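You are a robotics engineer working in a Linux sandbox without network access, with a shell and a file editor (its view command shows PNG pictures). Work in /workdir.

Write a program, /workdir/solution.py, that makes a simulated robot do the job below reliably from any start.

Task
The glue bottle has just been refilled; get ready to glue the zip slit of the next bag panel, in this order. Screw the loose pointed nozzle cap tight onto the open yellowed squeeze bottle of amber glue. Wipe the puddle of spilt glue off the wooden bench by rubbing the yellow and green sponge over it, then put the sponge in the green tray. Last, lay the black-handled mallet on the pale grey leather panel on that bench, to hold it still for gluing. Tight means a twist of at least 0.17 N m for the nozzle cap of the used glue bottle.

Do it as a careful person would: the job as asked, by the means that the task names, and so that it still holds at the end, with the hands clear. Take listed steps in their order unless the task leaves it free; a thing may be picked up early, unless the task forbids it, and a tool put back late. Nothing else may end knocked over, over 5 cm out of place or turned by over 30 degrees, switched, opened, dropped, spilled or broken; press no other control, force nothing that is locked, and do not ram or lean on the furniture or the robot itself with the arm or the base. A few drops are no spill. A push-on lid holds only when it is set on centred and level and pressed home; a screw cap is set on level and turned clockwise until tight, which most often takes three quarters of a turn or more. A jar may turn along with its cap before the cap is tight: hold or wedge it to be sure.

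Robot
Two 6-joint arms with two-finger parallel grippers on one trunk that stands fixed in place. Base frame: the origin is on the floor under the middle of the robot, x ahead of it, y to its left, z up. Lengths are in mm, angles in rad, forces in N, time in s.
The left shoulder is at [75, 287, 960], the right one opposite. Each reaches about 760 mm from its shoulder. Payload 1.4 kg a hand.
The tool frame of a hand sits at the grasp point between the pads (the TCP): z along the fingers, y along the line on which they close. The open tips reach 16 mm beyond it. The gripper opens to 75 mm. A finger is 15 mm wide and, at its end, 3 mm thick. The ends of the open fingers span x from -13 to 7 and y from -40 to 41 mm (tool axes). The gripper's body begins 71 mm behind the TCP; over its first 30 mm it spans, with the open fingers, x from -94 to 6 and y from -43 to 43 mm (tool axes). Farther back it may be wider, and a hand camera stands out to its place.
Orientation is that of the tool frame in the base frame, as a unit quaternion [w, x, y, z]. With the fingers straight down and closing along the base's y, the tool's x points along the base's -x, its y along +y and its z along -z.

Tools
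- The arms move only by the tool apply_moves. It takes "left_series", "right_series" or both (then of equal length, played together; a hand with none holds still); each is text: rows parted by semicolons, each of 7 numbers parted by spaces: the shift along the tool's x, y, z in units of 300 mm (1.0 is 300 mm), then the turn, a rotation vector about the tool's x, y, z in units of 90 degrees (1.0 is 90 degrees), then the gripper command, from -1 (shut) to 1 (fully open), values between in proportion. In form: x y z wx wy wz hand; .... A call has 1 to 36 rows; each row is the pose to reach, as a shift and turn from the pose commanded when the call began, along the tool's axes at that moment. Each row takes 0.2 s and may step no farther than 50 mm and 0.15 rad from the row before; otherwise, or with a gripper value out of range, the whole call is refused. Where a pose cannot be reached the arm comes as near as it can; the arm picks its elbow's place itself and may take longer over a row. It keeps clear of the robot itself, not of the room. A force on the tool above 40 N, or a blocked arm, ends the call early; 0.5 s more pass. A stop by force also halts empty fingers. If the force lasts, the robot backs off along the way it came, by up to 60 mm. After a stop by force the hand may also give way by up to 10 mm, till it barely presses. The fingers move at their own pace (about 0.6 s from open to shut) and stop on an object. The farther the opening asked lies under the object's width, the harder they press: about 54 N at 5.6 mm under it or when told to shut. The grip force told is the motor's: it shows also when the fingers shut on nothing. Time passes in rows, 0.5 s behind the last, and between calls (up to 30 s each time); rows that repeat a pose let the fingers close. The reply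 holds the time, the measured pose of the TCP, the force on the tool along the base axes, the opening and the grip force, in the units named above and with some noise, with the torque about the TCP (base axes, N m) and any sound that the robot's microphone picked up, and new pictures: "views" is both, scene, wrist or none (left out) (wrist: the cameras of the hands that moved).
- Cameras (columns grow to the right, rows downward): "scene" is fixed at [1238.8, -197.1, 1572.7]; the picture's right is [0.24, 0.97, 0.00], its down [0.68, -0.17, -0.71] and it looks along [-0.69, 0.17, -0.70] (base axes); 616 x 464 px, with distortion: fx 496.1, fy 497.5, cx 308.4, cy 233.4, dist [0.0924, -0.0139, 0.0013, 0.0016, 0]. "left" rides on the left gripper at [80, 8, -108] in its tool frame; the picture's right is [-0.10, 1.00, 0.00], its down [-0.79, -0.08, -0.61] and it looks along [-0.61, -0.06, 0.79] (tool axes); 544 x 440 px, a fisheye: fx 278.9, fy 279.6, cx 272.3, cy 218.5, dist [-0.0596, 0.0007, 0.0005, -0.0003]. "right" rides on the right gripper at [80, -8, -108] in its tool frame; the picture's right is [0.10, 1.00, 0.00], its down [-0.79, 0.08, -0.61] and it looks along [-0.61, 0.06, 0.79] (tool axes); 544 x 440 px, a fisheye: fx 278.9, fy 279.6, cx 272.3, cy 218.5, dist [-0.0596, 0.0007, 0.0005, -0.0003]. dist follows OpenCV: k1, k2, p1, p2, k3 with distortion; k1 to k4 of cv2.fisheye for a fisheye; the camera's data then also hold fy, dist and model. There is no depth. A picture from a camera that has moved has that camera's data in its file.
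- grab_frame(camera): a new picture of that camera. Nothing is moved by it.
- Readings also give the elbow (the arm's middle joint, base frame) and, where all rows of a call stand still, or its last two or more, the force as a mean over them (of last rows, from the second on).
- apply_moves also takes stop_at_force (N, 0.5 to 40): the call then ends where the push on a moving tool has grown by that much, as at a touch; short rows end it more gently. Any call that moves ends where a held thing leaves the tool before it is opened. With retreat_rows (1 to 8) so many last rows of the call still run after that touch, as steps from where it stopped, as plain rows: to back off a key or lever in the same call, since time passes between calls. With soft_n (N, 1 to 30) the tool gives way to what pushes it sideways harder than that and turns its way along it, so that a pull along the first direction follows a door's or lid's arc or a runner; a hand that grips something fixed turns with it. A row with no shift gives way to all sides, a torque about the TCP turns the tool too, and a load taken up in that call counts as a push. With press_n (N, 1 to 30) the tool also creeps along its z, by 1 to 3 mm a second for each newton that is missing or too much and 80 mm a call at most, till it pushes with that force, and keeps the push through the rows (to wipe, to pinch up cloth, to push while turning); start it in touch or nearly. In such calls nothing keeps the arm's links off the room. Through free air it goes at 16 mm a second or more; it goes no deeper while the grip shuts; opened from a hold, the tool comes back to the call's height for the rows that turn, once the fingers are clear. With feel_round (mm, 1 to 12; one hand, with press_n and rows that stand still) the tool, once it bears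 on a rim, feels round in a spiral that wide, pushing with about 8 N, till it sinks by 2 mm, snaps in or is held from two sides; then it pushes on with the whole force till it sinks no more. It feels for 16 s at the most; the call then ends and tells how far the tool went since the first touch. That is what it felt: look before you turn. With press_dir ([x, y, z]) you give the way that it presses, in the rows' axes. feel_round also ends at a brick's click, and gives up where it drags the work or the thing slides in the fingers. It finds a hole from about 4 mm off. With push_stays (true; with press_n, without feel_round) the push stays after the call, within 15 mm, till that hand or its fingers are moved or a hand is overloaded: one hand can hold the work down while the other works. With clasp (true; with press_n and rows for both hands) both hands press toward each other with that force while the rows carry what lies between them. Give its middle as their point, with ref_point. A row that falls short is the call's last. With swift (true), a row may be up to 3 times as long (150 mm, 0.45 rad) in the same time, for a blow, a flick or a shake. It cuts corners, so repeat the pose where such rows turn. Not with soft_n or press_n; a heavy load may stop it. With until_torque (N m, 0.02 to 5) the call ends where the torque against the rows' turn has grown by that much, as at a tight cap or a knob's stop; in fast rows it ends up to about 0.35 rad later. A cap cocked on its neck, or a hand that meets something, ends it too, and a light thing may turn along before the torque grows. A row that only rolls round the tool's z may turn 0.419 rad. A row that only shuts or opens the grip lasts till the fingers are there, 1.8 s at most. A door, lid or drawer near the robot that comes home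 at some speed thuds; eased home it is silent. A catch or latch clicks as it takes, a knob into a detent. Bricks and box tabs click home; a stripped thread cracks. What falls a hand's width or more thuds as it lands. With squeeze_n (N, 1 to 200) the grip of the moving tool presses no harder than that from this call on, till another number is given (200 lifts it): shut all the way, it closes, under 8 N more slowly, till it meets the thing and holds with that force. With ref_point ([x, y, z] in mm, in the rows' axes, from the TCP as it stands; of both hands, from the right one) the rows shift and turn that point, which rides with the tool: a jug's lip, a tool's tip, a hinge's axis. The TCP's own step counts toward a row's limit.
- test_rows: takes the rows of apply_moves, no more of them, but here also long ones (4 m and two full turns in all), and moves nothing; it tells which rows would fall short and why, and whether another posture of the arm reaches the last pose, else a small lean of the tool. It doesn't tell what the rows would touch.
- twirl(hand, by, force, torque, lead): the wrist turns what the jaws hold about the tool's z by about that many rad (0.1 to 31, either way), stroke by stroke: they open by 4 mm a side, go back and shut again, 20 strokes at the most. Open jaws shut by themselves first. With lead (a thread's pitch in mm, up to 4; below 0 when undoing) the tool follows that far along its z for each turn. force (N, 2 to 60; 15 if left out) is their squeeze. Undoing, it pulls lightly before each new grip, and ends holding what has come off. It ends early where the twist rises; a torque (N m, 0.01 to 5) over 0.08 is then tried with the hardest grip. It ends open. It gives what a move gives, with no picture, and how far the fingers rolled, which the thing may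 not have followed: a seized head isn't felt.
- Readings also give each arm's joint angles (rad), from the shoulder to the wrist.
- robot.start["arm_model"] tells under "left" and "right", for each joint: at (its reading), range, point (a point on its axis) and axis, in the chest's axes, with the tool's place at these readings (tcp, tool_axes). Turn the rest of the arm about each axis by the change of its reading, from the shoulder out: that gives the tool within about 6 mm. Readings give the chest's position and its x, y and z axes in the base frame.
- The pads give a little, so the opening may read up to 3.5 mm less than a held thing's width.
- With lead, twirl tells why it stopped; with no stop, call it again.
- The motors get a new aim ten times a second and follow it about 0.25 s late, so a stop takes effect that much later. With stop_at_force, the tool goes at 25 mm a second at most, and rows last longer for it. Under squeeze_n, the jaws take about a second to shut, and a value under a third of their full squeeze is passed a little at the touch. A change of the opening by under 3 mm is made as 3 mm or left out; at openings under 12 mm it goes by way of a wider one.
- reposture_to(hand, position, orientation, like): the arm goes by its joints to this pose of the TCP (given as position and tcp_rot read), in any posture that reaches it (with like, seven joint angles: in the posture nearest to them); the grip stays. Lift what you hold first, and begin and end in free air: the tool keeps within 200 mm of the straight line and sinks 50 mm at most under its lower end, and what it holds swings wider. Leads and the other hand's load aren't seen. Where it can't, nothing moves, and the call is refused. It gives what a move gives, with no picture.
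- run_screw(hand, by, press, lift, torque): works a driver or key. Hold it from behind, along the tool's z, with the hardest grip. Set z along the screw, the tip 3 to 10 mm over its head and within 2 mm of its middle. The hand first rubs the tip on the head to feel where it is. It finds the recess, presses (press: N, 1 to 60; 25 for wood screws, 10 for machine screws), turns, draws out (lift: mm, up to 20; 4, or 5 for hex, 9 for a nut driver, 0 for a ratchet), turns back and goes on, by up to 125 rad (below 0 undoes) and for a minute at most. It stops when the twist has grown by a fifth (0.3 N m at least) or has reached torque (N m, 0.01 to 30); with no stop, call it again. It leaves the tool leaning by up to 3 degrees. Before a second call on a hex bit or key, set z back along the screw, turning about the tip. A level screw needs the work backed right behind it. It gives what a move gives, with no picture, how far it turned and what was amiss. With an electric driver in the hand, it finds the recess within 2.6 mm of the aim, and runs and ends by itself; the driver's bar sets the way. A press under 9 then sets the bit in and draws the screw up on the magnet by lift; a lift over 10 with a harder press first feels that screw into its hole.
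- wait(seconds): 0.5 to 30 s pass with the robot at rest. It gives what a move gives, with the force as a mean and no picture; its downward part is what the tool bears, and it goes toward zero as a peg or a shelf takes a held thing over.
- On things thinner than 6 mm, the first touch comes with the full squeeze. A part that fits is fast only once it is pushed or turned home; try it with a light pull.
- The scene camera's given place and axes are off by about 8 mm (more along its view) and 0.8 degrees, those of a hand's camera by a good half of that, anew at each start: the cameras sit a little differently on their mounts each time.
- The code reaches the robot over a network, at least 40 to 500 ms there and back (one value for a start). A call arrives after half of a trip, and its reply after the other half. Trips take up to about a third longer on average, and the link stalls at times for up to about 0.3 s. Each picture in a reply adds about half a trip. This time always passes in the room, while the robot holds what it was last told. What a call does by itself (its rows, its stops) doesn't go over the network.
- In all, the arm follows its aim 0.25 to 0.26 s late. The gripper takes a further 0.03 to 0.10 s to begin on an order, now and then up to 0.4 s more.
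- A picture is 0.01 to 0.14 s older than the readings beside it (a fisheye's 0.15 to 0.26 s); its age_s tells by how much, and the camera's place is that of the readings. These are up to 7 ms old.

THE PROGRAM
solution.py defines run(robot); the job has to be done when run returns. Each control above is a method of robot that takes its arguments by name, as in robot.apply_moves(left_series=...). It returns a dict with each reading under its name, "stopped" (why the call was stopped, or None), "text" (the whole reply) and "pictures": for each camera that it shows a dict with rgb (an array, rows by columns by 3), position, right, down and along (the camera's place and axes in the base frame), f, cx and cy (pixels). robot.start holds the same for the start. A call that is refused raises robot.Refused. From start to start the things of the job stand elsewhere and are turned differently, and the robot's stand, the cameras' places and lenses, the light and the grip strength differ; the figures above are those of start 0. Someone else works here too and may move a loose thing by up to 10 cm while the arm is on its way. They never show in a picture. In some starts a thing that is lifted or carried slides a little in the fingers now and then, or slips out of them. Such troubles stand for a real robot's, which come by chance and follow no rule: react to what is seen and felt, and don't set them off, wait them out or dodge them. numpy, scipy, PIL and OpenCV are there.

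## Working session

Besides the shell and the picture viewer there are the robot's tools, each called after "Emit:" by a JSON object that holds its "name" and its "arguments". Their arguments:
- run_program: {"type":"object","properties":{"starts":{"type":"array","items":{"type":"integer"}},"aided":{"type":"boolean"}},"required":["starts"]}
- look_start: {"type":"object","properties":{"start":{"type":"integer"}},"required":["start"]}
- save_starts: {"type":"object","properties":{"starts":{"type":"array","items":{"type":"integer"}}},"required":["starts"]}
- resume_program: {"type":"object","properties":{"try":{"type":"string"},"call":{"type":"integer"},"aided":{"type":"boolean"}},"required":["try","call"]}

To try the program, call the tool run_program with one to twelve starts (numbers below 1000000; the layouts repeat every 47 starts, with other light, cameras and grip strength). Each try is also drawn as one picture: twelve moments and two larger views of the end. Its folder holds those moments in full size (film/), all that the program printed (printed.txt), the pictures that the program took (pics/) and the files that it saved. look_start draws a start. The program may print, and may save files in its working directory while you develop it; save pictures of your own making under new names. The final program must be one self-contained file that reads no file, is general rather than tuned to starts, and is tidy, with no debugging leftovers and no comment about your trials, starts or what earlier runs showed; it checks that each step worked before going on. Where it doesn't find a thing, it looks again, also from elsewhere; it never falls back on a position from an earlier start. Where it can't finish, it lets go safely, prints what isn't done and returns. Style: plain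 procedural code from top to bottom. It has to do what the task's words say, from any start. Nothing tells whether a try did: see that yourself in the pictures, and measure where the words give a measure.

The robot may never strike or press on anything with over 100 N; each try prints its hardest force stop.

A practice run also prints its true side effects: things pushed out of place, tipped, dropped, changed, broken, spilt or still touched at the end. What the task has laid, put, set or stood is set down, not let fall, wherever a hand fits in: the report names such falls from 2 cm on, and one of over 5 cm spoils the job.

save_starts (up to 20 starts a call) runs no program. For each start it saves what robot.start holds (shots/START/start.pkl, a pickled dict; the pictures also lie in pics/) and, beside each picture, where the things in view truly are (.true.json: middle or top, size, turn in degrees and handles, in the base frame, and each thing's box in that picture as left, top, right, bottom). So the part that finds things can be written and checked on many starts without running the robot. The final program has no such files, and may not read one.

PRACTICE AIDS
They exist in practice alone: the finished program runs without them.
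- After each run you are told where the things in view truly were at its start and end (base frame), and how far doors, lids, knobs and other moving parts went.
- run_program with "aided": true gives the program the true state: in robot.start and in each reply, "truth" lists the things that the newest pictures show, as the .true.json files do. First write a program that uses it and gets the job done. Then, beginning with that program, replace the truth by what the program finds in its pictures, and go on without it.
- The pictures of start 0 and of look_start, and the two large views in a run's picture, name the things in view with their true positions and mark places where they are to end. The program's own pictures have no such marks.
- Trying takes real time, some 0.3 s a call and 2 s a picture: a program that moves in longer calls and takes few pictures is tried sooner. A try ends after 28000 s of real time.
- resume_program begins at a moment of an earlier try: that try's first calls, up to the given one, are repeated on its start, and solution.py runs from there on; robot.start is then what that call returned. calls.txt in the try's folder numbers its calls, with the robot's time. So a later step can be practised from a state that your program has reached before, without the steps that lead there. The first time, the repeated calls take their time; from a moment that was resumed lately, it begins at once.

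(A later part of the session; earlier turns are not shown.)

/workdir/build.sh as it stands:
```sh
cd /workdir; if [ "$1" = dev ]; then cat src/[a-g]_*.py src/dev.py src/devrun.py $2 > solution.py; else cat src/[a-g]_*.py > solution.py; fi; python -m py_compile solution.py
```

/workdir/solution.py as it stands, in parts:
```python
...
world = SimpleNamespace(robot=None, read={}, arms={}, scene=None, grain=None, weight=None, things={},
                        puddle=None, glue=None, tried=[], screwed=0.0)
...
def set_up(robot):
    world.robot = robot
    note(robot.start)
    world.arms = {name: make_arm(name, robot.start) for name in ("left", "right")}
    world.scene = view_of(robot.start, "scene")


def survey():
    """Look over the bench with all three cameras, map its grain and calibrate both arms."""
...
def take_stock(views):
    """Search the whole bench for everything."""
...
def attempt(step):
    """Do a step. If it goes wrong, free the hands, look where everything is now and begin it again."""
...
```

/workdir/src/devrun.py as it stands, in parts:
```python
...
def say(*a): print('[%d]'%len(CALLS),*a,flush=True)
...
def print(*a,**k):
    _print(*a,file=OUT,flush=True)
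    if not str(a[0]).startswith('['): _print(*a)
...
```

Emit:
{"name": "run_program", "arguments": {"starts": [2007,2008,2009,2010,2011,2012]}}

```text
start 2007: the program ran to its end; ended at 587 s after 299 calls; force stops 0; side effects: none; picture: runs/066_start2007/film.png
truly, at the start (base frame, mm): used glue bottle middle [395.0, -95.0, 819.0], turned 97.0 degrees; sponge middle [490.0, 174.0, 776.0]; tray for finished tags top [520.0, 402.0, 763.0], turned 29.0 degrees; two-faced mallet middle [615.0, -320.0, 772.0], turned -5.0 degrees; top panel of the left pile middle [650.0, 14.0, 763.0], its own corners [[611.0, 128.0, 764.0], [549.0, -53.0, 762.0], [674.0, -96.0, 763.0], [736.0, 86.0, 762.0]], 100% lying open; nozzle cap of the used glue bottle middle [440.0, -310.0, 793.0], turned -90.0 degrees; tray for finished tags middle [520.0, 402.0, 772.0], turned 29.0 degrees
truly, at the end (base frame, mm): used glue bottle middle [388.0, -99.0, 819.0], turned 92.0 degrees; sponge middle [520.0, 400.0, 780.0]; tray for finished tags top [520.0, 402.0, 763.0], turned 29.0 degrees; two-faced mallet middle [641.0, 37.0, 773.0], turned 161.0 degrees; top panel of the left pile middle [650.0, 13.0, 761.0], its own corners [[611.0, 128.0, 761.0], [548.0, -53.0, 761.0], [673.0, -96.0, 761.0], [736.0, 85.0, 761.0]], 100% lying open; tray for finished tags middle [520.0, 402.0, 772.0], turned 29.0 degrees; nozzle cap of the used glue bottle middle [388.0, -99.0, 898.0], turned -143.0 degrees; glue brush middle [485.0, -726.0, 765.0], turned -87.0 degrees; lid of the glue pot middle [510.0, -800.0, 818.0], turned -90.0 degrees; pencil middle [730.0, 410.0, 764.0], turned -80.0 degrees; glue pot middle [510.0, -800.0, 791.0], turned -90.0 degrees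; nozzle cap of the new glue bottle middle [650.0, -800.0, 898.0], turned -70.0 degrees; blunt bone folder middle [770.0, -579.0, 763.0], turned -78.0 degrees
truly, parts that move: drying fan speed dial turns from 0 (shut) to 120 (open) degrees: 0 at the start, 0 to 0 on the way, 0 at the end
Done: cap tight, spill wiped, sponge in the tray, mallet on the panel.

start 2008: the program ran to its end; ended at 577 s after 318 calls; force stops 0; side effects: none; picture: runs/066_start2008/film.png
truly, at the start (base frame, mm): used glue bottle middle [508.0, -232.0, 819.0], turned -155.0 degrees; sponge middle [469.0, 155.0, 776.0]; tray for finished tags top [556.0, 328.0, 763.0], turned -179.0 degrees; two-faced mallet middle [762.0, -366.0, 772.0], turned 97.0 degrees; top panel of the left pile middle [650.0, 14.0, 763.0], its own corners [[611.0, 128.0, 764.0], [549.0, -53.0, 762.0], [674.0, -96.0, 763.0], [736.0, 86.0, 762.0]], 100% lying open; nozzle cap of the used glue bottle middle [440.0, -310.0, 793.0], turned -90.0 degrees; glue brush middle [485.0, -726.0, 765.0], turned -87.0 degrees; lid of the glue pot middle [510.0, -800.0, 818.0], turned -90.0 degrees
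truly, at the end (base frame, mm): used glue bottle middle [505.0, -235.0, 819.0], turned -156.0 degrees; sponge middle [553.0, 326.0, 780.0]; tray for finished tags top [556.0, 328.0, 763.0], turned -179.0 degrees; two-faced mallet middle [641.0, 38.0, 773.0], turned 160.0 degrees; top panel of the left pile middle [649.0, 15.0, 761.0], its own corners [[608.0, 129.0, 761.0], [548.0, -53.0, 761.0], [674.0, -95.0, 761.0], [734.0, 87.0, 761.0]], 100% lying open; nozzle cap of the used glue bottle middle [505.0, -235.0, 898.0], turned -140.0 degrees; tray for finished tags middle [556.0, 328.0, 772.0], turned -179.0 degrees; glue brush middle [485.0, -726.0, 765.0], turned -87.0 degrees; lid of the glue pot middle [510.0, -800.0, 818.0], turned -90.0 degrees; pencil middle [730.0, 410.0, 764.0], turned -80.0 degrees; glue pot middle [510.0, -800.0, 791.0], turned -90.0 degrees; nozzle cap of the new glue bottle middle [650.0, -800.0, 898.0], turned -70.0 degrees
truly, parts that move: drying fan speed dial turns from 0 (shut) to 120 (open) degrees: 0 at the start, 0 to 0 on the way, 0 at the end
Done: cap tight, spill wiped, sponge in the tray, mallet on the panel.

start 2009: the program ran to its end; ended at 528 s after 283 calls; force stops 0; side effects: none; picture: runs/066_start2009/film.png
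truly, at the start (base frame, mm): used glue bottle middle [368.0, -116.0, 819.0], turned 71.0 degrees; sponge middle [509.0, 192.0, 776.0]; tray for finished tags top [533.0, 398.0, 763.0], turned -48.0 degrees; two-faced mallet middle [593.0, -279.0, 772.0], turned -168.0 degrees; top panel of the left pile middle [600.0, 14.0, 763.0], its own corners [[561.0, 129.0, 764.0], [499.0, -53.0, 762.0], [624.0, -96.0, 763.0], [686.0, 86.0, 762.0]], 100% lying open; nozzle cap of the used glue bottle middle [390.0, -310.0, 793.0], turned -90.0 degrees; tray for finished tags middle [533.0, 398.0, 772.0], turned -48.0 degrees
truly, at the end (base frame, mm): used glue bottle middle [370.0, -117.0, 819.0], turned 72.0 degrees; sponge middle [532.0, 396.0, 780.0]; tray for finished tags top [533.0, 398.0, 763.0], turned -48.0 degrees; two-faced mallet middle [558.0, -16.0, 773.0], turned -28.0 degrees; top panel of the left pile middle [599.0, 14.0, 761.0], its own corners [[561.0, 130.0, 762.0], [496.0, -51.0, 761.0], [621.0, -95.0, 761.0], [686.0, 85.0, 761.0]], 100% lying open; tray for finished tags middle [533.0, 398.0, 772.0], turned -48.0 degrees; nozzle cap of the used glue bottle middle [370.0, -117.0, 898.0], turned -129.0 degrees; glue brush middle [435.0, -726.0, 765.0], turned -87.0 degrees; pencil middle [680.0, 410.0, 764.0], turned -80.0 degrees; blunt bone folder middle [720.0, -579.0, 763.0], turned -78.0 degrees; lid of the glue pot middle [460.0, -800.0, 818.0], turned -90.0 degrees; nozzle cap of the new glue bottle middle [600.0, -800.0, 898.0], turned -70.0 degrees; crepe rubber block middle [640.0, -720.0, 769.0], turned -70.0 degrees; glue pot middle [460.0, -800.0, 791.0], turned -90.0 degrees; rubber stamp middle [770.0, 410.0, 799.0], turned -85.0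 degrees; new glue bottle middle [600.0, -800.0, 819.0], turned -70.0 degrees
truly, parts that move: drying fan speed dial turns from 0 (shut) to 120 (open) degrees: 0 at the start, 0 to 0 on the way, 0 at the end; drying fan vanes turns from 0 (shut) to 180 (open) degrees: 0 at the start, 0 to 0 on the way, 0 at the end
Done: cap tight, spill wiped, sponge in the tray, mallet on the panel.

start 2010: the program ran to its end; ended at 673 s after 363 calls; force stops 0; side effects: none; picture: runs/066_start2010/film.png
truly, at the start (base frame, mm): used glue bottle middle [352.0, -87.0, 819.0], turned -24.0 degrees; sponge middle [335.0, 219.0, 776.0]; tray for finished tags top [528.0, 428.0, 763.0], turned 35.0 degrees; two-faced mallet middle [566.0, -254.0, 772.0], turned 94.0 degrees; top panel of the left pile middle [600.0, 64.0, 763.0], its own corners [[561.0, 179.0, 764.0], [499.0, -3.0, 762.0], [624.0, -46.0, 763.0], [686.0, 136.0, 762.0]], 100% lying open; nozzle cap of the used glue bottle middle [390.0, -260.0, 793.0], turned -90.0 degrees; glue brush middle [435.0, -676.0, 765.0], turned -87.0 degrees; lid of the glue pot middle [460.0, -750.0, 818.0], turned -90.0 degrees; glue pot middle [460.0, -750.0, 791.0], turned -90.0 degrees; tray for finished tags middle [528.0, 428.0, 772.0], turned 35.0 degrees
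truly, at the end (base frame, mm): used glue bottle middle [359.0, -115.0, 819.0], turned -80.0 degrees; sponge middle [523.0, 425.0, 780.0]; tray for finished tags top [528.0, 428.0, 763.0], turned 35.0 degrees; two-faced mallet middle [590.0, 96.0, 773.0], turned 161.0 degrees; top panel of the left pile middle [600.0, 64.0, 761.0], its own corners [[561.0, 179.0, 761.0], [499.0, -2.0, 761.0], [624.0, -46.0, 761.0], [686.0, 136.0, 761.0]], 100% lying open; tray for finished tags middle [528.0, 428.0, 772.0], turned 35.0 degrees; nozzle cap of the used glue bottle middle [359.0, -115.0, 898.0], turned 164.0 degrees; glue brush middle [435.0, -676.0, 765.0], turned -87.0 degrees; lid of the glue pot middle [460.0, -750.0, 818.0], turned -90.0 degrees; blunt bone folder middle [720.0, -529.0, 763.0], turned -78.0 degrees; nozzle cap of the new glue bottle middle [600.0, -750.0, 898.0], turned -70.0 degrees; crepe rubber block middle [640.0, -670.0, 769.0], turned -70.0 degrees; glue pot middle [460.0, -750.0, 791.0], turned -90.0 degrees; pencil middle [680.0, 460.0, 764.0], turned -80.0 degrees; new glue bottle middle [600.0, -750.0, 819.0], turned -70.0 degrees; pad of work tickets middle [730.0, 285.0, 763.0], turned -84.0 degrees
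the right arm stopped: stopped in row 4 (left hand): the held thing left the tool; the commanded pose is now the measured one; trying again
Done: cap tight, spill wiped, sponge in the tray, mallet on the panel.

start 2011: the program ran to its end; ended at 585 s after 340 calls; force stops 0; side effects: none; picture: runs/066_start2011/film.png
truly, at the start (base frame, mm): used glue bottle middle [489.0, -105.0, 819.0], turned -179.0 degrees; sponge middle [421.0, 145.0, 776.0]; tray for finished tags top [470.0, 381.0, 763.0], turned 100.0 degrees; two-faced mallet middle [533.0, -339.0, 772.0], turned -4.0 degrees; top panel of the left pile middle [650.0, 14.0, 763.0], its own corners [[611.0, 128.0, 764.0], [549.0, -53.0, 762.0], [674.0, -96.0, 763.0], [736.0, 86.0, 762.0]], 100% lying open; nozzle cap of the used glue bottle middle [440.0, -310.0, 793.0], turned -90.0 degrees; tray for finished tags middle [470.0, 381.0, 772.0], turned 100.0 degrees
truly, at the end (base frame, mm): used glue bottle middle [492.0, -105.0, 819.0], turned 168.0 degrees; sponge middle [463.0, 379.0, 780.0]; tray for finished tags top [470.0, 381.0, 763.0], turned 100.0 degrees; two-faced mallet middle [647.0, 47.0, 773.0], turned 153.0 degrees; top panel of the left pile middle [651.0, 14.0, 761.0], its own corners [[611.0, 129.0, 761.0], [549.0, -52.0, 761.0], [675.0, -95.0, 761.0], [737.0, 86.0, 761.0]], 100% lying open; tray for finished tags middle [470.0, 381.0, 772.0], turned 100.0 degrees; glue brush middle [485.0, -726.0, 765.0], turned -87.0 degrees; nozzle cap of the used glue bottle middle [492.0, -105.0, 898.0], turned -170.0 degrees; lid of the glue pot middle [510.0, -800.0, 818.0], turned -90.0 degrees; pencil middle [730.0, 410.0, 764.0], turned -80.0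 degrees; glue pot middle [510.0, -800.0, 791.0], turned -90.0 degrees; nozzle cap of the new glue bottle middle [650.0, -800.0, 898.0], turned -70.0 degrees
Done: cap tight, spill wiped, sponge in the tray, mallet on the panel.

start 2012: the program ran to its end; ended at 753 s after 419 calls; force stops 0; side effects: none; picture: runs/066_start2012/film.png
truly, at the start (base frame, mm): used glue bottle middle [434.0, -238.0, 819.0], turned -147.0 degrees; sponge middle [474.0, 135.0, 776.0]; tray for finished tags top [537.0, 417.0, 763.0], turned 122.0 degrees; two-faced mallet middle [653.0, -306.0, 772.0], turned -56.0 degrees; top panel of the left pile middle [650.0, 14.0, 763.0], its own corners [[611.0, 128.0, 764.0], [549.0, -53.0, 762.0], [674.0, -96.0, 763.0], [736.0, 86.0, 762.0]], 100% lying open; nozzle cap of the used glue bottle middle [440.0, -310.0, 793.0], turned -90.0 degrees; glue brush middle [485.0, -726.0, 765.0], turned -87.0 degrees; tray for finished tags middle [537.0, 417.0, 772.0], turned 122.0 degrees
truly, at the end (base frame, mm): used glue bottle middle [451.0, -275.0, 819.0], turned 140.0 degrees; sponge middle [541.0, 418.0, 780.0]; tray for finished tags top [537.0, 417.0, 763.0], turned 122.0 degrees; two-faced mallet middle [645.0, 44.0, 773.0], turned 161.0 degrees; top panel of the left pile middle [648.0, 15.0, 761.0], its own corners [[607.0, 130.0, 761.0], [548.0, -52.0, 761.0], [673.0, -94.0, 761.0], [733.0, 88.0, 761.0]], 100% lying open; nozzle cap of the used glue bottle middle [451.0, -275.0, 898.0], turned 127.0 degrees; tray for finished tags middle [537.0, 417.0, 772.0], turned 122.0 degrees; glue brush middle [485.0, -726.0, 765.0], turned -87.0 degrees; lid of the glue pot middle [510.0, -800.0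, 818.0], turned -90.0 degrees; pencil middle [730.0, 410.0, 764.0], turned -80.0 degrees; glue pot middle [510.0, -800.0, 791.0], turned -90.0 degrees; blunt bone folder middle [770.0, -579.0, 763.0], turned -78.0 degrees; nozzle cap of the new glue bottle middle [650.0, -800.0, 898.0], turned -70.0 degrees
truly, parts that move: drying fan speed dial turns from 0 (shut) to 120 (open) degrees: 0 at the start, 0 to 0 on the way, 0 at the end; drying fan vanes turns from 0 (shut) to 180 (open) degrees: 0 at the start, 0 to 0 on the way, 0 at the end
the right arm stopped: stopped in row 4 (left hand): the held thing left the tool; the commanded pose is now the measured one; trying again
Done: cap tight, spill wiped, sponge in the tray, mallet on the panel.
```

View /workdir/runs/066_start2012/film.png

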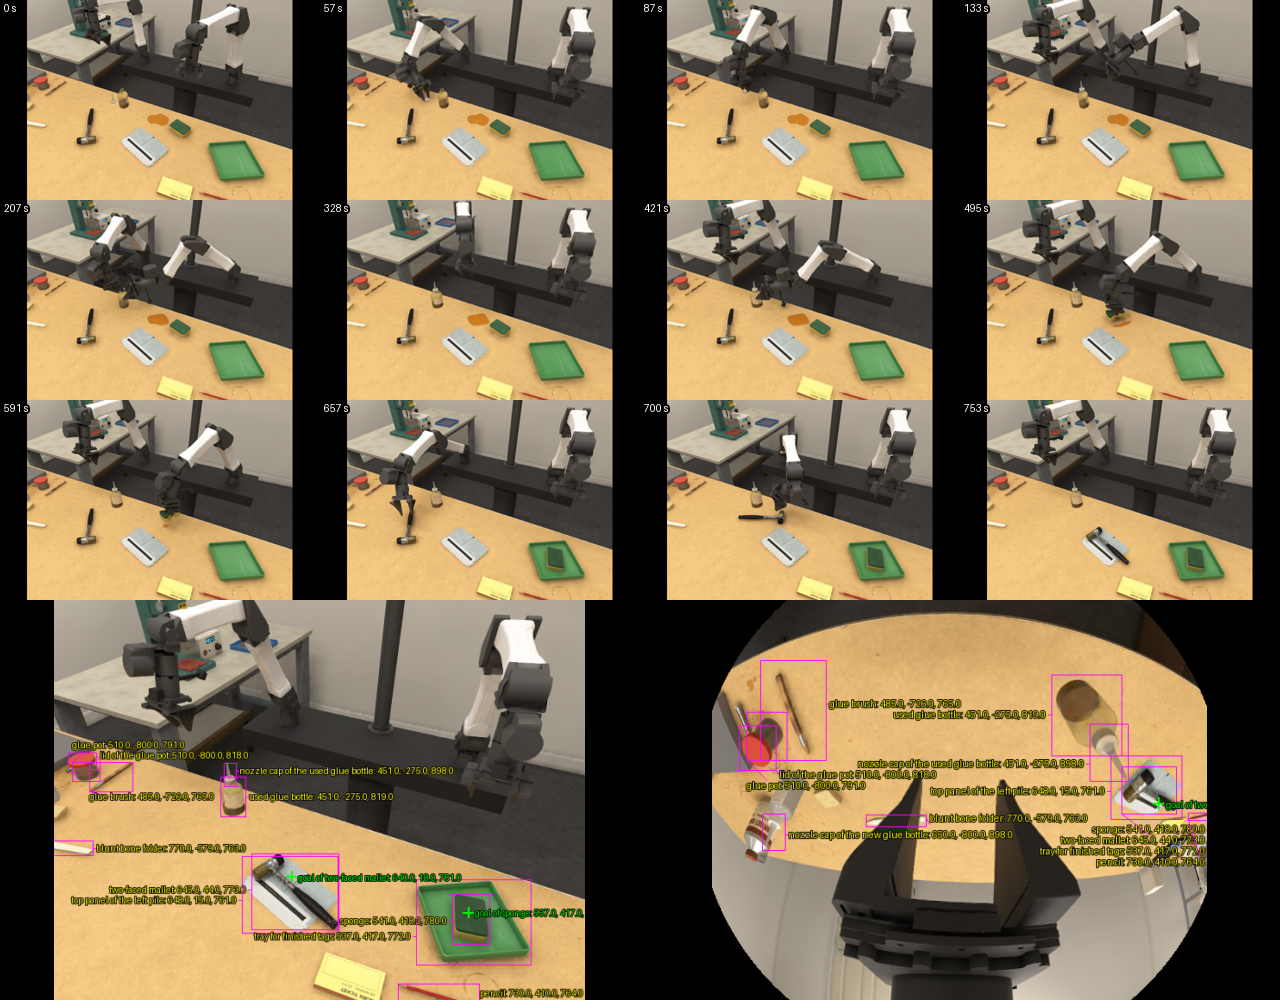

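```bash
cd /workdir && for s in 2010 2012; do grep -n "reposture" runs/066_start$s/calls.txt; ls runs/066_start$s/pics | grep png | tr '\n' ' '; echo; done
```

```text
160:160 272.1 s reposture_to
000_left.png 000_right.png 000_scene.png 002_left.png 005_left.png 007_left.png 010_right.png 012_right.png 015_right.png 020_right.png 021_scene.png 024_right.png 025_scene.png 034_right.png 040_right.png 041_scene.png 044_right.png 054_right.png 066_left.png 067_scene.png 072_left.png 073_scene.png 085_right.png 086_scene.png 198_left.png 200_left.png 203_left.png 205_right.png 207_right.png 209_right.png 210_scene.png 214_left.png 215_scene.png 219_left.png 220_scene.png 231_right.png 232_scene.png 264_left.png 265_scene.png 267_left.png 269_scene.png 272_left.png 273_scene.png 276_left.png 277_scene.png 287_left.png 288_scene.png 332_left.png 334_scene.png 336_left.png 337_scene.png 348_left.png 351_scene.png 353_left.png 354_scene.png 364_left.png 365_scene.png 367_left.png 370_right.png 371_scene.png 374_right.png 375_scene.png 387_right.png 388_scene.png 398_right.png 399_scene.png 
182:182 290.2 s reposture_to
000_left.png 000_right.png 000_scene.png 002_left.png 005_left.png 007_left.png 010_right.png 012_right.png 015_right.png 019_right.png 020_scene.png 023_right.png 024_scene.png 038_right.png 039_scene.png 043_right.png 044_scene.png 047_right.png 048_scene.png 057_right.png 062_right.png 063_scene.png 066_right.png 076_right.png 088_left.png 089_scene.png 093_left.png 094_scene.png 105_right.png 106_scene.png 219_left.png 221_left.png 223_left.png 226_right.png 228_right.png 230_right.png 231_scene.png 235_left.png 236_scene.png 240_left.png 241_scene.png 251_right.png 252_scene.png 286_left.png 287_scene.png 289_left.png 291_scene.png 294_left.png 295_scene.png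 298_left.png 299_scene.png 309_left.png 310_scene.png 364_left.png 366_scene.png 368_left.png 369_scene.png 380_left.png 382_scene.png 384_left.png 385_scene.png 395_left.png 396_scene.png 398_left.png 401_right.png 402_scene.png 405_right.png 406_scene.png 418_right.png 419_scene.png 423_right.png 424_scene.png 427_right.png 428_scene.png 440_right.png 441_scene.png 451_right.png 452_scene.png 
```

```bash
cd /workdir && cp solution.py old/final_843a.py && cat > src/hook8.py <<'EOF'
def _run(robot):
    set_up(robot); take_stock(survey()); say('CAP')
    attempt(tighten_cap)
_rt=read_twist
def read_twist(arm):
    r=_rt(arm); say('   left op',world.read['left_opening'],world.read['left_gripper_force'],'F',world.read['left_wrist_force'],'T',world.read['left_torque']); return r
EOF
sh build.sh dev src/hook8.py
```

```text
(no output)
```

Emit:
{"name": "run_program", "arguments": {"starts": [2010,2012], "aided": true}}

```text
start 2010: the program ran to its end; ended at 268 s after 153 calls; force stops 0; side effects: sponge was laid on the spill, not wiped over it; picture: runs/067_start2010/film.png
truly, at the start (base frame, mm): used glue bottle middle [352.0, -87.0, 819.0], turned -24.0 degrees; sponge middle [335.0, 219.0, 776.0]; tray for finished tags top [528.0, 428.0, 763.0], turned 35.0 degrees; two-faced mallet middle [566.0, -254.0, 772.0], turned 94.0 degrees; top panel of the left pile middle [600.0, 64.0, 763.0], its own corners [[561.0, 179.0, 764.0], [499.0, -3.0, 762.0], [624.0, -46.0, 763.0], [686.0, 136.0, 762.0]], 100% lying open; nozzle cap of the used glue bottle middle [390.0, -260.0, 793.0], turned -90.0 degrees; glue brush middle [435.0, -676.0, 765.0], turned -87.0 degrees; lid of the glue pot middle [460.0, -750.0, 818.0],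 turned -90.0 degrees; glue pot middle [460.0, -750.0, 791.0], turned -90.0 degrees; tray for finished tags middle [528.0, 428.0, 772.0], turned 35.0 degrees
truly, at the end (base frame, mm): used glue bottle middle [348.0, -87.0, 819.0], turned -31.0 degrees; sponge middle [335.0, 219.0, 776.0]; tray for finished tags top [528.0, 428.0, 763.0], turned 35.0 degrees; two-faced mallet middle [566.0, -254.0, 772.0], turned 94.0 degrees; top panel of the left pile middle [600.0, 64.0, 763.0], its own corners [[561.0, 179.0, 764.0], [499.0, -3.0, 762.0], [624.0, -46.0, 763.0], [686.0, 136.0, 762.0]], 100% lying open; nozzle cap of the used glue bottle middle [348.0, -87.0, 898.0], turned -145.0 degrees; glue brush middle [435.0, -676.0, 765.0], turned -87.0 degrees; lid of the glue pot middle [460.0, -750.0, 818.0], turned -90.0 degrees; blunt bone folder middle [720.0, -529.0, 763.0], turned -78.0 degrees; nozzle cap of the new glue bottle middle [600.0, -750.0, 898.0], turned -70.0 degrees; glue pot middle [460.0, -750.0, 791.0], turned -90.0 degrees; crepe rubber block middle [640.0, -670.0, 769.0], turned -70.0 degrees; new glue bottle middle [600.0, -750.0, 819.0], turned -70.0 degrees

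start 2012: the program ran to its end; ended at 295 s after 182 calls; force stops 0; side effects: sponge was laid on the spill, not wiped over it; picture: runs/067_start2012/film.png
truly, at the start (base frame, mm): used glue bottle middle [434.0, -238.0, 819.0], turned -147.0 degrees; sponge middle [474.0, 135.0, 776.0]; tray for finished tags top [537.0, 417.0, 763.0], turned 122.0 degrees; two-faced mallet middle [653.0, -306.0, 772.0], turned -56.0 degrees; top panel of the left pile middle [650.0, 14.0, 763.0], its own corners [[611.0, 128.0, 764.0], [549.0, -53.0, 762.0], [674.0, -96.0, 763.0], [736.0, 86.0, 762.0]], 100% lying open; nozzle cap of the used glue bottle middle [440.0, -310.0, 793.0], turned -90.0 degrees; glue brush middle [485.0, -726.0, 765.0], turned -87.0 degrees; tray for finished tags middle [537.0, 417.0, 772.0], turned 122.0 degrees
truly, at the end (base frame, mm): used glue bottle middle [437.0, -240.0, 819.0], turned -158.0 degrees; sponge middle [474.0, 135.0, 776.0]; tray for finished tags top [537.0, 417.0, 763.0], turned 122.0 degrees; two-faced mallet middle [653.0, -306.0, 772.0], turned -56.0 degrees; top panel of the left pile middle [650.0, 14.0, 763.0], its own corners [[611.0, 128.0, 764.0], [549.0, -53.0, 762.0], [674.0, -96.0, 763.0], [736.0, 86.0, 762.0]], 100% lying open; nozzle cap of the used glue bottle middle [437.0, -240.0, 898.0], turned -170.0 degrees; glue brush middle [485.0, -726.0, 765.0], turned -87.0 degrees; lid of the glue pot middle [510.0, -800.0, 818.0], turned -90.0 degrees; glue pot middle [510.0, -800.0, 791.0], turned -90.0 degrees
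```

```bash
cd /workdir && for s in 2010 2012; do echo == $s; grep -A400 "hold_bottle" runs/067_start$s/out.txt | grep "hold_bottle\|read_twist\|left op" | awk 'NR<=3 || 1' | cut -c1-150 | paste - - | sed 's/read_twist *-> //; s/tcp\[[^]]*\]//; s/   left op/ L/' | tail -14; done; sed -n 140,186p runs/066_start2012/calls.txt | tr '\n' ';'; echo; sed -n 125,163p runs/066_start2010/calls.txt | tr '\n' ';'
```

```text
== 2010
[116]  L 56.5 17.1 F [0.9, -1.1, -0.6] T [0.04, -0.01, 0.02]	[117] 0.05 yaw -57  op30.2 F[4.2, 1.6, 5.7][350, -88, 899] y-19.0 t0[350, -87, 819] y-29.0 t0 
[117]  L 56.5 17.0 F [0.3, -1.2, -0.1] T [0.04, -0.03, 0.03]	[118] 0.09 yaw -73  op30.2 F[5.0, 1.5, 4.9][350, -87, 899] y-36.0 t0[350, -87, 819] y-29.0 t0 
[118]  L 56.5 17.8 F [0.4, -0.7, 0.1] T [0.07, -0.06, 0.03]	[119] 0.11 yaw -89  op30.2 F[2.8, -1.2, 5.0][350, -88, 899] y-52.0 t0[350, -87, 819] y-29.0 t0 
[119]  L 56.5 17.3 F [0.5, -1.0, 0.1] T [-0.01, -0.02, 0.0]	[125] 0.11 yaw -39  op30.2 F[5.3, 1.5, 3.6][350, -87, 899] y-68.0 t0[350, -87, 819] y-29.0 t0 
[125]  L 56.5 17.1 F [1.0, 0.3, 0.2] T [0.02, -0.03, -0.02]	[126] 0.10 yaw -56  op30.2 F[4.3, 1.0, 4.2][350, -87, 898] y-86.0 t0[350, -87, 819] y-29.0 t0 
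[126]  L 56.5 16.6 F [-0.6, -0.3, 0.3] T [0.06, -0.03, 0.0]	[127] 0.13 yaw -73  op30.2 F[2.3, 0.0, 4.2][350, -87, 898] y-103.0 t0[350, -87, 819] y-29.0 t0 
[127]  L 56.5 17.0 F [-0.1, -0.9, -0.3] T [0.04, 0.06, -0.01]	[128] 0.10 yaw -89  op30.2 F[3.7, -0.3, 5.0][350, -87, 898] y-119.0 t0[350, -87, 819] y-29.0 t0 
[128]  L 56.5 17.2 F [0.1, -0.7, 0.3] T [-0.04, -0.05, -0.01]	[134] 0.34 yaw -38  op29.9 F[7.5, 1.9, 4.6][349, -87, 898] y-134.0 t0[349, -87, 819] y-31.0 t0 
[134]  L 56.5 16.8 F [0.0, -0.7, -0.6] T [0.06, -0.05, -0.15]	[135] 0.31 yaw -40  op29.9 F[3.4, 0.6, 4.4][349, -87, 898] y-137.0 t0[349, -87, 819] y-31.0 t0 
[135]  L 56.5 16.5 F [0.0, 0.1, 1.2] T [0.0, 0.09, -0.19]	[136] 0.37 yaw -43  op29.9 F[3.5, 0.4, 4.8][349, -87, 898] y-140.0 t0[349, -87, 819] y-31.0 t0 
[136]  L 56.5 16.7 F [0.1, -0.2, 0.0] T [0.04, 0.03, -0.23]	[142] 0.36 yaw -23  op30.2 F[5.3, 1.4, 4.7][347, -88, 898] y-141.0 t1[348, -88, 819] y-32.0 t0 
[142]  L 56.5 16.6 F [0.8, -0.1, -0.1] T [0.13, -0.04, -0.2]	[143] 0.36 yaw -26  op30.2 F[4.6, 1.2, 4.7][347, -88, 898] y-144.0 t1[348, -88, 819] y-32.0 t1 
[143]  L 56.5 16.7 F [0.2, 0.7, 0.4] T [0.08, -0.02, -0.23]	[144] 0.41 yaw -29  op30.2 F[2.5, 1.1, 3.7][347, -88, 898] y-146.0 t0[348, -88, 819] y-32.0 t0 
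[144]  L 56.5 15.9 F [0.1, 0.0, 0.0] T [-0.06, 0.02, -0.3]	
== 2012
[145]  L 64.0 16.6 F [0.3, 0.4, 0.1] T [0.0, 0.03, -0.06]	[146] 0.09 yaw -86  op30.2 F[4.2, -1.4, 3.5][436, -236, 898] y-101.0 t0[436, -236, 819] y-149.0 t0 
[146]  L 64.0 16.4 F [-0.6, 0.5, 0.2] T [-0.02, -0.01, -0.03]	[152] 0.07 yaw -43  op30.0 F[5.1, 0.0, 4.3][435, -237, 898] y-117.0 t0[435, -237, 819] y-149.0 t0 
[152]  L 64.0 16.5 F [0.3, -0.7, 0.0] T [-0.04, 0.0, -0.04]	[153] 0.10 yaw -61  op30.0 F[5.5, -0.2, 5.0][435, -237, 898] y-135.0 t0[435, -237, 819] y-149.0 t0 
[153]  L 64.0 16.8 F [-0.3, 0.4, 0.6] T [0.03, -0.05, -0.04]	[154] 0.24 yaw -77  op30.0 F[4.1, -1.3, 4.2][435, -238, 898] y-151.0 t0[435, -238, 819] y-153.0 t0 
[154]  L 63.2 16.7 F [-1.8, 1.8, -0.1] T [-0.09, -0.02, -0.16]	[155] 0.29 yaw -80  op30.0 F[5.0, -1.2, 3.3][435, -239, 898] y-153.0 t0[435, -239, 819] y-153.0 t0 
[155]  L 63.2 15.6 F [-0.8, -0.1, 0.3] T [-0.05, -0.02, -0.16]	[156] 0.30 yaw -83  op30.0 F[4.3, -1.5, 4.4][435, -239, 898] y-156.0 t0[435, -239, 819] y-154.0 t0 
[156]  L 63.1 17.1 F [-0.3, 2.0, 0.3] T [-0.1, -0.03, -0.18]	[157] 0.33 yaw -85  op30.0 F[5.2, -1.5, 4.9][434, -239, 898] y-159.0 t1[435, -239, 819] y-155.0 t0 
[157]  L 63.0 16.2 F [-1.0, 1.7, 0.7] T [-0.05, -0.01, -0.28]	[163] 0.22 yaw -28  op30.0 F[2.8, -0.3, 5.1][435, -238, 898] y-160.0 t1[437, -239, 819] y-155.0 t1 
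[163]  L 63.0 16.2 F [-1.6, 1.7, 0.6] T [-0.02, -0.02, -0.18]	[164] 0.35 yaw -31  op30.0 F[5.2, -0.9, 5.1][435, -239, 898] y-162.0 t1[436, -240, 819] y-157.0 t1 
[164]  L 62.7 16.8 F [0.4, 1.6, -0.1] T [-0.07, -0.05, -0.23]	[165] 0.36 yaw -33  op30.0 F[5.2, 0.2, 5.2][435, -239, 898] y-165.0 t1[436, -240, 819] y-157.0 t1 
[165]  L 62.6 16.5 F [0.8, 0.2, 0.0] T [-0.03, -0.05, -0.3]	[166] 0.38 yaw -36  op30.0 F[4.2, 0.3, 5.0][435, -239, 898] y-167.0 t1[436, -240, 819] y-158.0 t1 
[166]  L 62.6 16.4 F [0.5, -0.8, -0.2] T [-0.06, 0.07, -0.27]	[172] 0.33 yaw -28  op30.2 F[6.6, -0.1, 5.4][436, -239, 898] y-168.0 t1[436, -239, 819] y-157.0 t1 
[172]  L 62.6 16.5 F [-0.4, 0.0, -0.6] T [0.01, -0.02, -0.21]	[173] 0.40 yaw -30  op30.2 F[2.7, 0.3, 3.8][435, -239, 898] y-170.0 t1[436, -239, 819] y-158.0 t1 
[173]  L 62.6 16.7 F [0.2, 0.3, -0.2] T [-0.08, -0.02, -0.25]	
140 230.6 s apply_moves;141 231.6 s apply_moves;142 233.3 s apply_moves;143 234.7 s apply_moves;144 236.2 s apply_moves;145 237.6 s apply_moves;146 238.8 s apply_moves;147 239.9 s apply_moves;148 241.5 s apply_moves;149 244.4 s apply_moves;150 245.4 s apply_moves;151 247.1 s apply_moves;152 248.5 s apply_moves;153 250.0 s apply_moves;154 251.9 s apply_moves;155 252.9 s apply_moves;156 254.0 s apply_moves;157 255.5 s apply_moves;158 256.6 s apply_moves;159 258.2 s apply_moves;160 261.1 s apply_moves;161 262.1 s apply_moves;162 263.8 s apply_moves;163 264.8 s apply_moves;164 266.3 s apply_moves;165 267.4 s apply_moves;166 268.4 s apply_moves;167 269.5 s apply_moves;168 270.5 s apply_moves;169 271.5 s apply_moves;170 273.2 s apply_moves;171 274.6 s apply_moves;172 275.7 s apply_moves;173 277.3 s apply_moves;174 278.4 s apply_moves;175 279.9 s apply_moves;176 281.5 s apply_moves;177 283.0 s apply_moves;178 284.8 s apply_moves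;179 286.0 s apply_moves;180 287.4 s apply_moves;181 289.3 s apply_moves;182 290.2 s reposture_to;183 291.8 s apply_moves;184 293.4 s apply_moves;185 296.7 s apply_moves;186 298.6 s apply_moves;
125 220.2 s apply_moves;126 221.7 s apply_moves;127 222.9 s apply_moves;128 223.9 s apply_moves;129 225.4 s apply_moves;130 228.3 s apply_moves;131 229.3 s apply_moves;132 231.0 s apply_moves;133 232.4 s apply_moves;134 233.9 s apply_moves;135 235.9 s apply_moves;136 236.9 s apply_moves;137 238.0 s apply_moves;138 239.1 s apply_moves;139 240.1 s apply_moves;140 241.8 s apply_moves;141 244.7 s apply_moves;142 245.7 s apply_moves;143 247.3 s apply_moves;144 248.4 s apply_moves;145 250.0 s apply_moves;146 251.5 s apply_moves;147 253.1 s apply_moves;148 254.8 s apply_moves;149 255.9 s apply_moves;150 257.0 s apply_moves;151 258.0 s apply_moves;152 259.7 s apply_moves;153 261.3 s apply_moves;154 262.4 s apply_moves;155 264.1 s apply_moves;156 265.8 s apply_moves;157 267.3 s apply_moves;158 268.9 s apply_moves;159 271.2 s apply_moves;160 272.1 s reposture_to;161 273.7 s apply_moves;162 275.4 s apply_moves;163 279.7 s apply_moves;
```

```bash
cd /workdir && grep -h '"bottle": (' old/*/g_steps.py | sort | uniq -c; grep -n "squeeze\|set_grip" src/exp*.py | head -20; cat > solution.py <<'EOF'
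def run(robot):
    s=robot.start
    print({k:s[k] for k in s if 'opening' in k or 'torque' in k or 'gripper_force' in k or 'wrist_force' in k})
    r=robot.grab_frame(camera='left')
    print([(t['name'][:6],t['centre'],t.get('yaw'),t.get('tilt')) for t in r['truth'] if 'used' in t['name'] and 'centre' in t])
EOF
```

```text
     10 GRIPS = {"cap": (60, 27.5, 34), "bottle": (20, 50, 68), "sponge": (15, 22, 62), "mallet": (200, 9, 34)}
src/exp.py:12:            set_grip(arm,g.width); travel(arm,*lifted(g,m.xy,m.yaw,70)); v=look(arm); V=[v,look_from_scene()]
src/exp.py:16:            set_grip(arm,0); st(arm,'shut','two'); arm.load=g
src/exp.py:21:            set_grip(arm,g.width); drive(arm,[lifted(g,m.xy,m.yaw,h) for h in (10,20,45,70)]); st(arm,'away','two')
src/exp_cap.py:14:        set_grip(arm,48)
src/exp_cap.py:18:        set_grip(arm,0,40); st(arm,'shut')
src/exp_cap.py:43:            set_grip(arm,45); h=111-2.1*min(stroke+1,2.8)
src/exp_cap.py:45:            if stroke<6: set_grip(arm,0,60)
src/exp_cap.py:46:        set_grip(arm,60); glide(arm,at(bot,200)); look(arm); look_from_scene()
src/exp_twist.py:14:        set_grip(arm,48)
src/exp_twist.py:18:        set_grip(arm,0,40); st(arm,'shut')
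src/exp_twist.py:38:            set_grip(arm,45)
src/exp_twist.py:40:                drive(arm,[pose(h,y,held) for y in np.linspace(y1,y0,28)],0); steer(arm,*pose(h,y0,held)); set_grip(arm,0,60)
src/exp_twist.py:42:        glide(arm,*pose(h,ya,held)); steer(arm,*pose(h,ya,held)); look(arm); steer(arm,*pose(h,ya,held)); set_grip(arm,0,60); st(arm,'regrip')
src/exp_twist.py:48:        set_grip(left,0,20); st(left,'hold'); look(arm); look_from_scene(); snap(left)
src/exp_twist.py:58:            set_grip(arm,40); drive(arm,[pose(h,ya-np.radians(d),held) for d in np.linspace(34,0,6)],0); set_grip(arm,0,60)
src/exp_twist.py:59:        p,Rr=tool_pose(arm); drive(arm,[(p,Rr)],0); set_grip(arm,45); st(arm,'open')
src/exp_twist.py:60:        set_grip(left,75); glide(left,at(bot[:2]-100*heading(hd),120)); st(left,'away')
src/exp_twist.py:61:        set_grip(arm,60); glide(arm,at(bot,200)); look(arm); look_from_scene()
```

Emit:
{"name": "resume_program", "arguments": {"try": "066_start2012", "call": 179, "aided": true}}

```text
start 2012: the program ran to its end; ended at 286 s after 1 calls; force stops 0; side effects: glue bottle is still touched; glue bottle nozzle is still touched; sponge was laid on the spill, not wiped over it; picture: runs/068_start2012/film.png
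truly, at the start (base frame, mm): used glue bottle middle [434.0, -238.0, 819.0], turned -147.0 degrees; sponge middle [474.0, 135.0, 776.0]; tray for finished tags top [537.0, 417.0, 763.0], turned 122.0 degrees; two-faced mallet middle [653.0, -306.0, 772.0], turned -56.0 degrees; top panel of the left pile middle [650.0, 14.0, 763.0], its own corners [[611.0, 128.0, 764.0], [549.0, -53.0, 762.0], [674.0, -96.0, 763.0], [736.0, 86.0, 762.0]], 100% lying open; nozzle cap of the used glue bottle middle [440.0, -310.0, 793.0], turned -90.0 degrees; glue brush middle [485.0, -726.0, 765.0], turned -87.0 degrees; tray for finished tags middle [537.0, 417.0, 772.0], turned 122.0 degrees
truly, at the end (base frame, mm): used glue bottle middle [442.0, -255.0, 820.0], turned 173.0 degrees; sponge middle [474.0, 135.0, 776.0]; tray for finished tags top [537.0, 417.0, 763.0], turned 122.0 degrees; two-faced mallet middle [653.0, -306.0, 772.0], turned -56.0 degrees; top panel of the left pile middle [650.0, 14.0, 763.0], its own corners [[611.0, 128.0, 764.0], [549.0, -53.0, 762.0], [674.0, -96.0, 763.0], [736.0, 86.0, 762.0]], 100% lying open; nozzle cap of the used glue bottle middle [441.0, -252.0, 898.0], turned 161.0 degrees
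{'left_wrist_force': [1.2, -2.9, 0.2], 'left_torque': [0.02, 0.02, 0.0], 'left_opening': 49.3, 'left_gripper_force': 15.3, 'right_wrist_force': [4.3, -4.3, 5.3], 'right_torque': [0.03, 0.19, -0.02], 'right_opening': 30.1, 'right_gripper_force': 56.6}
[('used g', [442.0, -254.0, 820.0], 173.0, 2), ('nozzle', [441.0, -252.0, 898.0], 161.0, 2)]
```

```bash
cd /workdir && (cat src/hook8.py; echo 'GRIPS["bottle"]=(200,40,68)') > src/hook9.py && sh build.sh dev src/hook9.py
```

```text
(no output)
```

Emit:
{"name": "run_program", "arguments": {"starts": [2010,2012], "aided": true}}

```text
start 2010: the program ran to its end; ended at 266 s after 152 calls; force stops 0; side effects: sponge was laid on the spill, not wiped over it; picture: runs/069_start2010/film.png
truly, at the start (base frame, mm): used glue bottle middle [352.0, -87.0, 819.0], turned -24.0 degrees; sponge middle [335.0, 219.0, 776.0]; tray for finished tags top [528.0, 428.0, 763.0], turned 35.0 degrees; two-faced mallet middle [566.0, -254.0, 772.0], turned 94.0 degrees; top panel of the left pile middle [600.0, 64.0, 763.0], its own corners [[561.0, 179.0, 764.0], [499.0, -3.0, 762.0], [624.0, -46.0, 763.0], [686.0, 136.0, 762.0]], 100% lying open; nozzle cap of the used glue bottle middle [390.0, -260.0, 793.0], turned -90.0 degrees; glue brush middle [435.0, -676.0, 765.0], turned -87.0 degrees; lid of the glue pot middle [460.0, -750.0, 818.0], turned -90.0 degrees; glue pot middle [460.0, -750.0, 791.0], turned -90.0 degrees; tray for finished tags middle [528.0, 428.0, 772.0], turned 35.0 degrees
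truly, at the end (base frame, mm): used glue bottle middle [353.0, -86.0, 819.0], turned -29.0 degrees; sponge middle [335.0, 219.0, 776.0]; tray for finished tags top [528.0, 428.0, 763.0], turned 35.0 degrees; two-faced mallet middle [566.0, -254.0, 772.0], turned 94.0 degrees; top panel of the left pile middle [600.0, 64.0, 763.0], its own corners [[561.0, 179.0, 764.0], [499.0, -3.0, 762.0], [624.0, -46.0, 763.0], [686.0, 136.0, 762.0]], 100% lying open; nozzle cap of the used glue bottle middle [353.0, -86.0, 898.0], turned -139.0 degrees; glue brush middle [435.0, -676.0, 765.0], turned -87.0 degrees; lid of the glue pot middle [460.0, -750.0, 818.0], turned -90.0 degrees; blunt bone folder middle [720.0, -529.0, 763.0], turned -78.0 degrees; nozzle cap of the new glue bottle middle [600.0, -750.0, 898.0], turned -70.0 degrees; glue pot middle [460.0, -750.0, 791.0], turned -90.0 degrees; crepe rubber block middle [640.0, -670.0, 769.0], turned -70.0 degrees; new glue bottle middle [600.0, -750.0, 819.0], turned -70.0 degrees

start 2012: the program ran to its end; ended at 283 s after 175 calls; force stops 0; side effects: sponge was laid on the spill, not wiped over it; picture: runs/069_start2012/film.png
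truly, at the start (base frame, mm): used glue bottle middle [434.0, -238.0, 819.0], turned -147.0 degrees; sponge middle [474.0, 135.0, 776.0]; tray for finished tags top [537.0, 417.0, 763.0], turned 122.0 degrees; two-faced mallet middle [653.0, -306.0, 772.0], turned -56.0 degrees; top panel of the left pile middle [650.0, 14.0, 763.0], its own corners [[611.0, 128.0, 764.0], [549.0, -53.0, 762.0], [674.0, -96.0, 763.0], [736.0, 86.0, 762.0]], 100% lying open; nozzle cap of the used glue bottle middle [440.0, -310.0, 793.0], turned -90.0 degrees; glue brush middle [485.0, -726.0, 765.0], turned -87.0 degrees; tray for finished tags middle [537.0, 417.0, 772.0], turned 122.0 degrees
truly, at the end (base frame, mm): used glue bottle middle [437.0, -238.0, 819.0], turned -150.0 degrees; sponge middle [474.0, 135.0, 776.0]; tray for finished tags top [537.0, 417.0, 763.0], turned 122.0 degrees; two-faced mallet middle [653.0, -306.0, 772.0], turned -56.0 degrees; top panel of the left pile middle [650.0, 14.0, 763.0], its own corners [[611.0, 128.0, 764.0], [549.0, -53.0, 762.0], [674.0, -96.0, 763.0], [736.0, 86.0, 762.0]], 100% lying open; nozzle cap of the used glue bottle middle [437.0, -238.0, 898.0], turned -162.0 degrees; glue brush middle [485.0, -726.0, 765.0], turned -87.0 degrees; lid of the glue pot middle [510.0, -800.0, 818.0], turned -90.0 degrees; glue pot middle [510.0, -800.0, 791.0], turned -90.0 degrees
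```

```bash
cd /workdir && for s in 2010 2012; do echo == $s; grep -A400 "hold_bottle" runs/069_start$s/out.txt | grep "read_twist\|left op" | cut -c1-150 | paste - - | sed 's/read_twist *-> //; s/tcp\[[^]]*\]//; s/   left op/ L/; s/\t\[[0-9]*\]//' | tail -11; done
```

```text
== 2010
[123] 0.10 yaw -39  op30.2 F[3.5, 1.4, 4.5][355, -85, 899] y-70.0 t0[355, -85, 819] y-28.0 t0   L 56.5 49.9 F [-0.5, 0.9, 1.1] T [0.03, -0.08, 0.0]
[124] 0.10 yaw -57  op30.2 F[3.2, 0.7, 4.7][355, -85, 898] y-87.0 t0[355, -85, 819] y-28.0 t0   L 56.5 49.9 F [0.1, 0.5, -0.3] T [0.08, -0.1, -0.05]
[125] 0.11 yaw -74  op30.2 F[4.3, 0.0, 4.0][355, -85, 898] y-105.0 t0[355, -85, 819] y-28.0 t0   L 56.5 49.6 F [-0.1, 0.7, -0.1] T [0.05, -0.02, -0.02]
[126] 0.18 yaw -89  op30.2 F[2.9, -0.4, 4.2][355, -85, 898] y-120.0 t0[354, -85, 819] y-28.0 t0   L 56.5 50.3 F [0.2, 0.3, -0.1] T [0.03, -0.09, -0.02]
[132] 0.24 yaw -28  op29.9 F[4.9, 0.8, 5.2][354, -85, 898] y-126.0 t0[354, -85, 819] y-29.0 t0   L 56.5 49.7 F [0.1, 1.4, -0.5] T [0.11, -0.11, -0.09]
[133] 0.28 yaw -30  op29.9 F[3.7, 1.6, 4.2][354, -85, 898] y-128.0 t0[354, -85, 819] y-29.0 t0   L 56.2 49.8 F [1.3, 0.2, 0.5] T [0.09, -0.03, -0.15]
[134] 0.28 yaw -33  op29.9 F[3.4, 0.7, 4.1][354, -85, 898] y-131.0 t0[354, -85, 819] y-29.0 t0   L 56.2 49.6 F [0.3, 1.1, 0.2] T [0.01, -0.01, -0.22]
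[135] 0.32 yaw -36  op29.9 F[4.5, 0.3, 4.5][354, -85, 898] y-134.0 t0[354, -85, 819] y-29.0 t0   L 56.2 50.0 F [0.0, 0.0, -0.5] T [0.06, -0.08, -0.15]
[136] 0.37 yaw -39  op29.9 F[4.7, 1.2, 5.1][354, -85, 898] y-137.0 t0[354, -85, 819] y-29.0 t0   L 56.2 49.4 F [0.8, 0.2, 1.0] T [0.05, -0.09, -0.19]
[142] 0.32 yaw -23  op30.2 F[4.3, 1.2, 4.9][353, -85, 898] y-137.0 t0[353, -86, 819] y-29.0 t0   L 56.2 49.4 F [0.0, 0.2, -0.3] T [0.07, -0.1, -0.2]
[143] 0.39 yaw -26  op30.2 F[5.2, 2.1, 5.2][353, -86, 898] y-140.0 t0[353, -86, 819] y-29.0 t0   L 56.2 49.5 F [0.0, 0.8, -0.2] T [0.06, -0.09, -0.27]
== 2012
[146] 0.04 yaw -61  op30.2 F[6.3, -1.2, 3.5][436, -236, 899] y-77.0 t0[436, -237, 819] y-148.0 t0   L 63.6 56.2 F [-1.2, 1.1, 0.2] T [-0.12, -0.03, -0.06]
[147] 0.06 yaw -78  op30.2 F[3.7, -0.2, 4.5][436, -236, 898] y-94.0 t0[436, -237, 819] y-148.0 t0   L 63.6 57.0 F [-0.7, -0.2, 0.6] T [-0.01, -0.06, -0.01]
[148] 0.05 yaw -86  op30.2 F[7.6, -0.4, 3.5][436, -236, 898] y-102.0 t0[436, -237, 819] y-148.0 t0   L 63.6 56.0 F [-0.1, 0.9, 0.4] T [-0.02, -0.12, -0.01]
[154] 0.06 yaw -44  op30.1 F[-0.8, -0.3, 2.7][436, -237, 898] y-119.0 t0[436, -237, 819] y-148.0 t0   L 63.6 56.0 F [-0.3, 0.7, 0.3] T [0.0, -0.03, -0.04]
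[155] 0.12 yaw -61  op30.1 F[5.4, 0.6, 3.2][436, -237, 898] y-135.0 t0[436, -237, 819] y-148.0 t0   L 63.6 55.8 F [-0.8, 0.6, 0.3] T [-0.03, -0.1, -0.06]
[156] 0.29 yaw -77  op30.1 F[4.7, -0.5, 4.4][436, -237, 898] y-151.0 t0[436, -237, 819] y-149.0 t0   L 63.6 56.5 F [0.5, 1.5, -0.2] T [-0.05, -0.03, -0.14]
[157] 0.34 yaw -79  op30.1 F[4.7, -0.7, 3.8][436, -237, 898] y-154.0 t0[436, -237, 819] y-149.0 t0   L 63.6 56.0 F [-0.4, 0.2, -0.2] T [0.0, -0.04, -0.21]
[158] 0.30 yaw -82  op30.1 F[4.7, -0.1, 4.3][436, -237, 898] y-157.0 t0[436, -237, 819] y-149.0 t0   L 63.6 56.1 F [-1.0, 0.1, 0.0] T [0.01, -0.03, -0.23]
[159] 0.36 yaw -85  op30.1 F[4.4, -1.0, 4.3][436, -237, 898] y-159.0 t0[436, -237, 819] y-149.0 t0   L 63.6 56.6 F [-1.1, 1.8, 0.5] T [-0.04, 0.03, -0.25]
[165] 0.30 yaw -28  op30.1 F[3.8, 0.6, 5.3][436, -237, 898] y-160.0 t0[436, -237, 819] y-149.0 t0   L 63.6 56.1 F [-0.2, 2.1, 0.0] T [-0.04, -0.03, -0.21]
[166] 0.40 yaw -30  op30.1 F[5.7, 0.2, 5.0][435, -237, 898] y-162.0 t1[436, -238, 819] y-150.0 t1   L 63.5 55.4 F [-0.5, 1.8, -0.5] T [-0.01, 0.0, -0.29]
```

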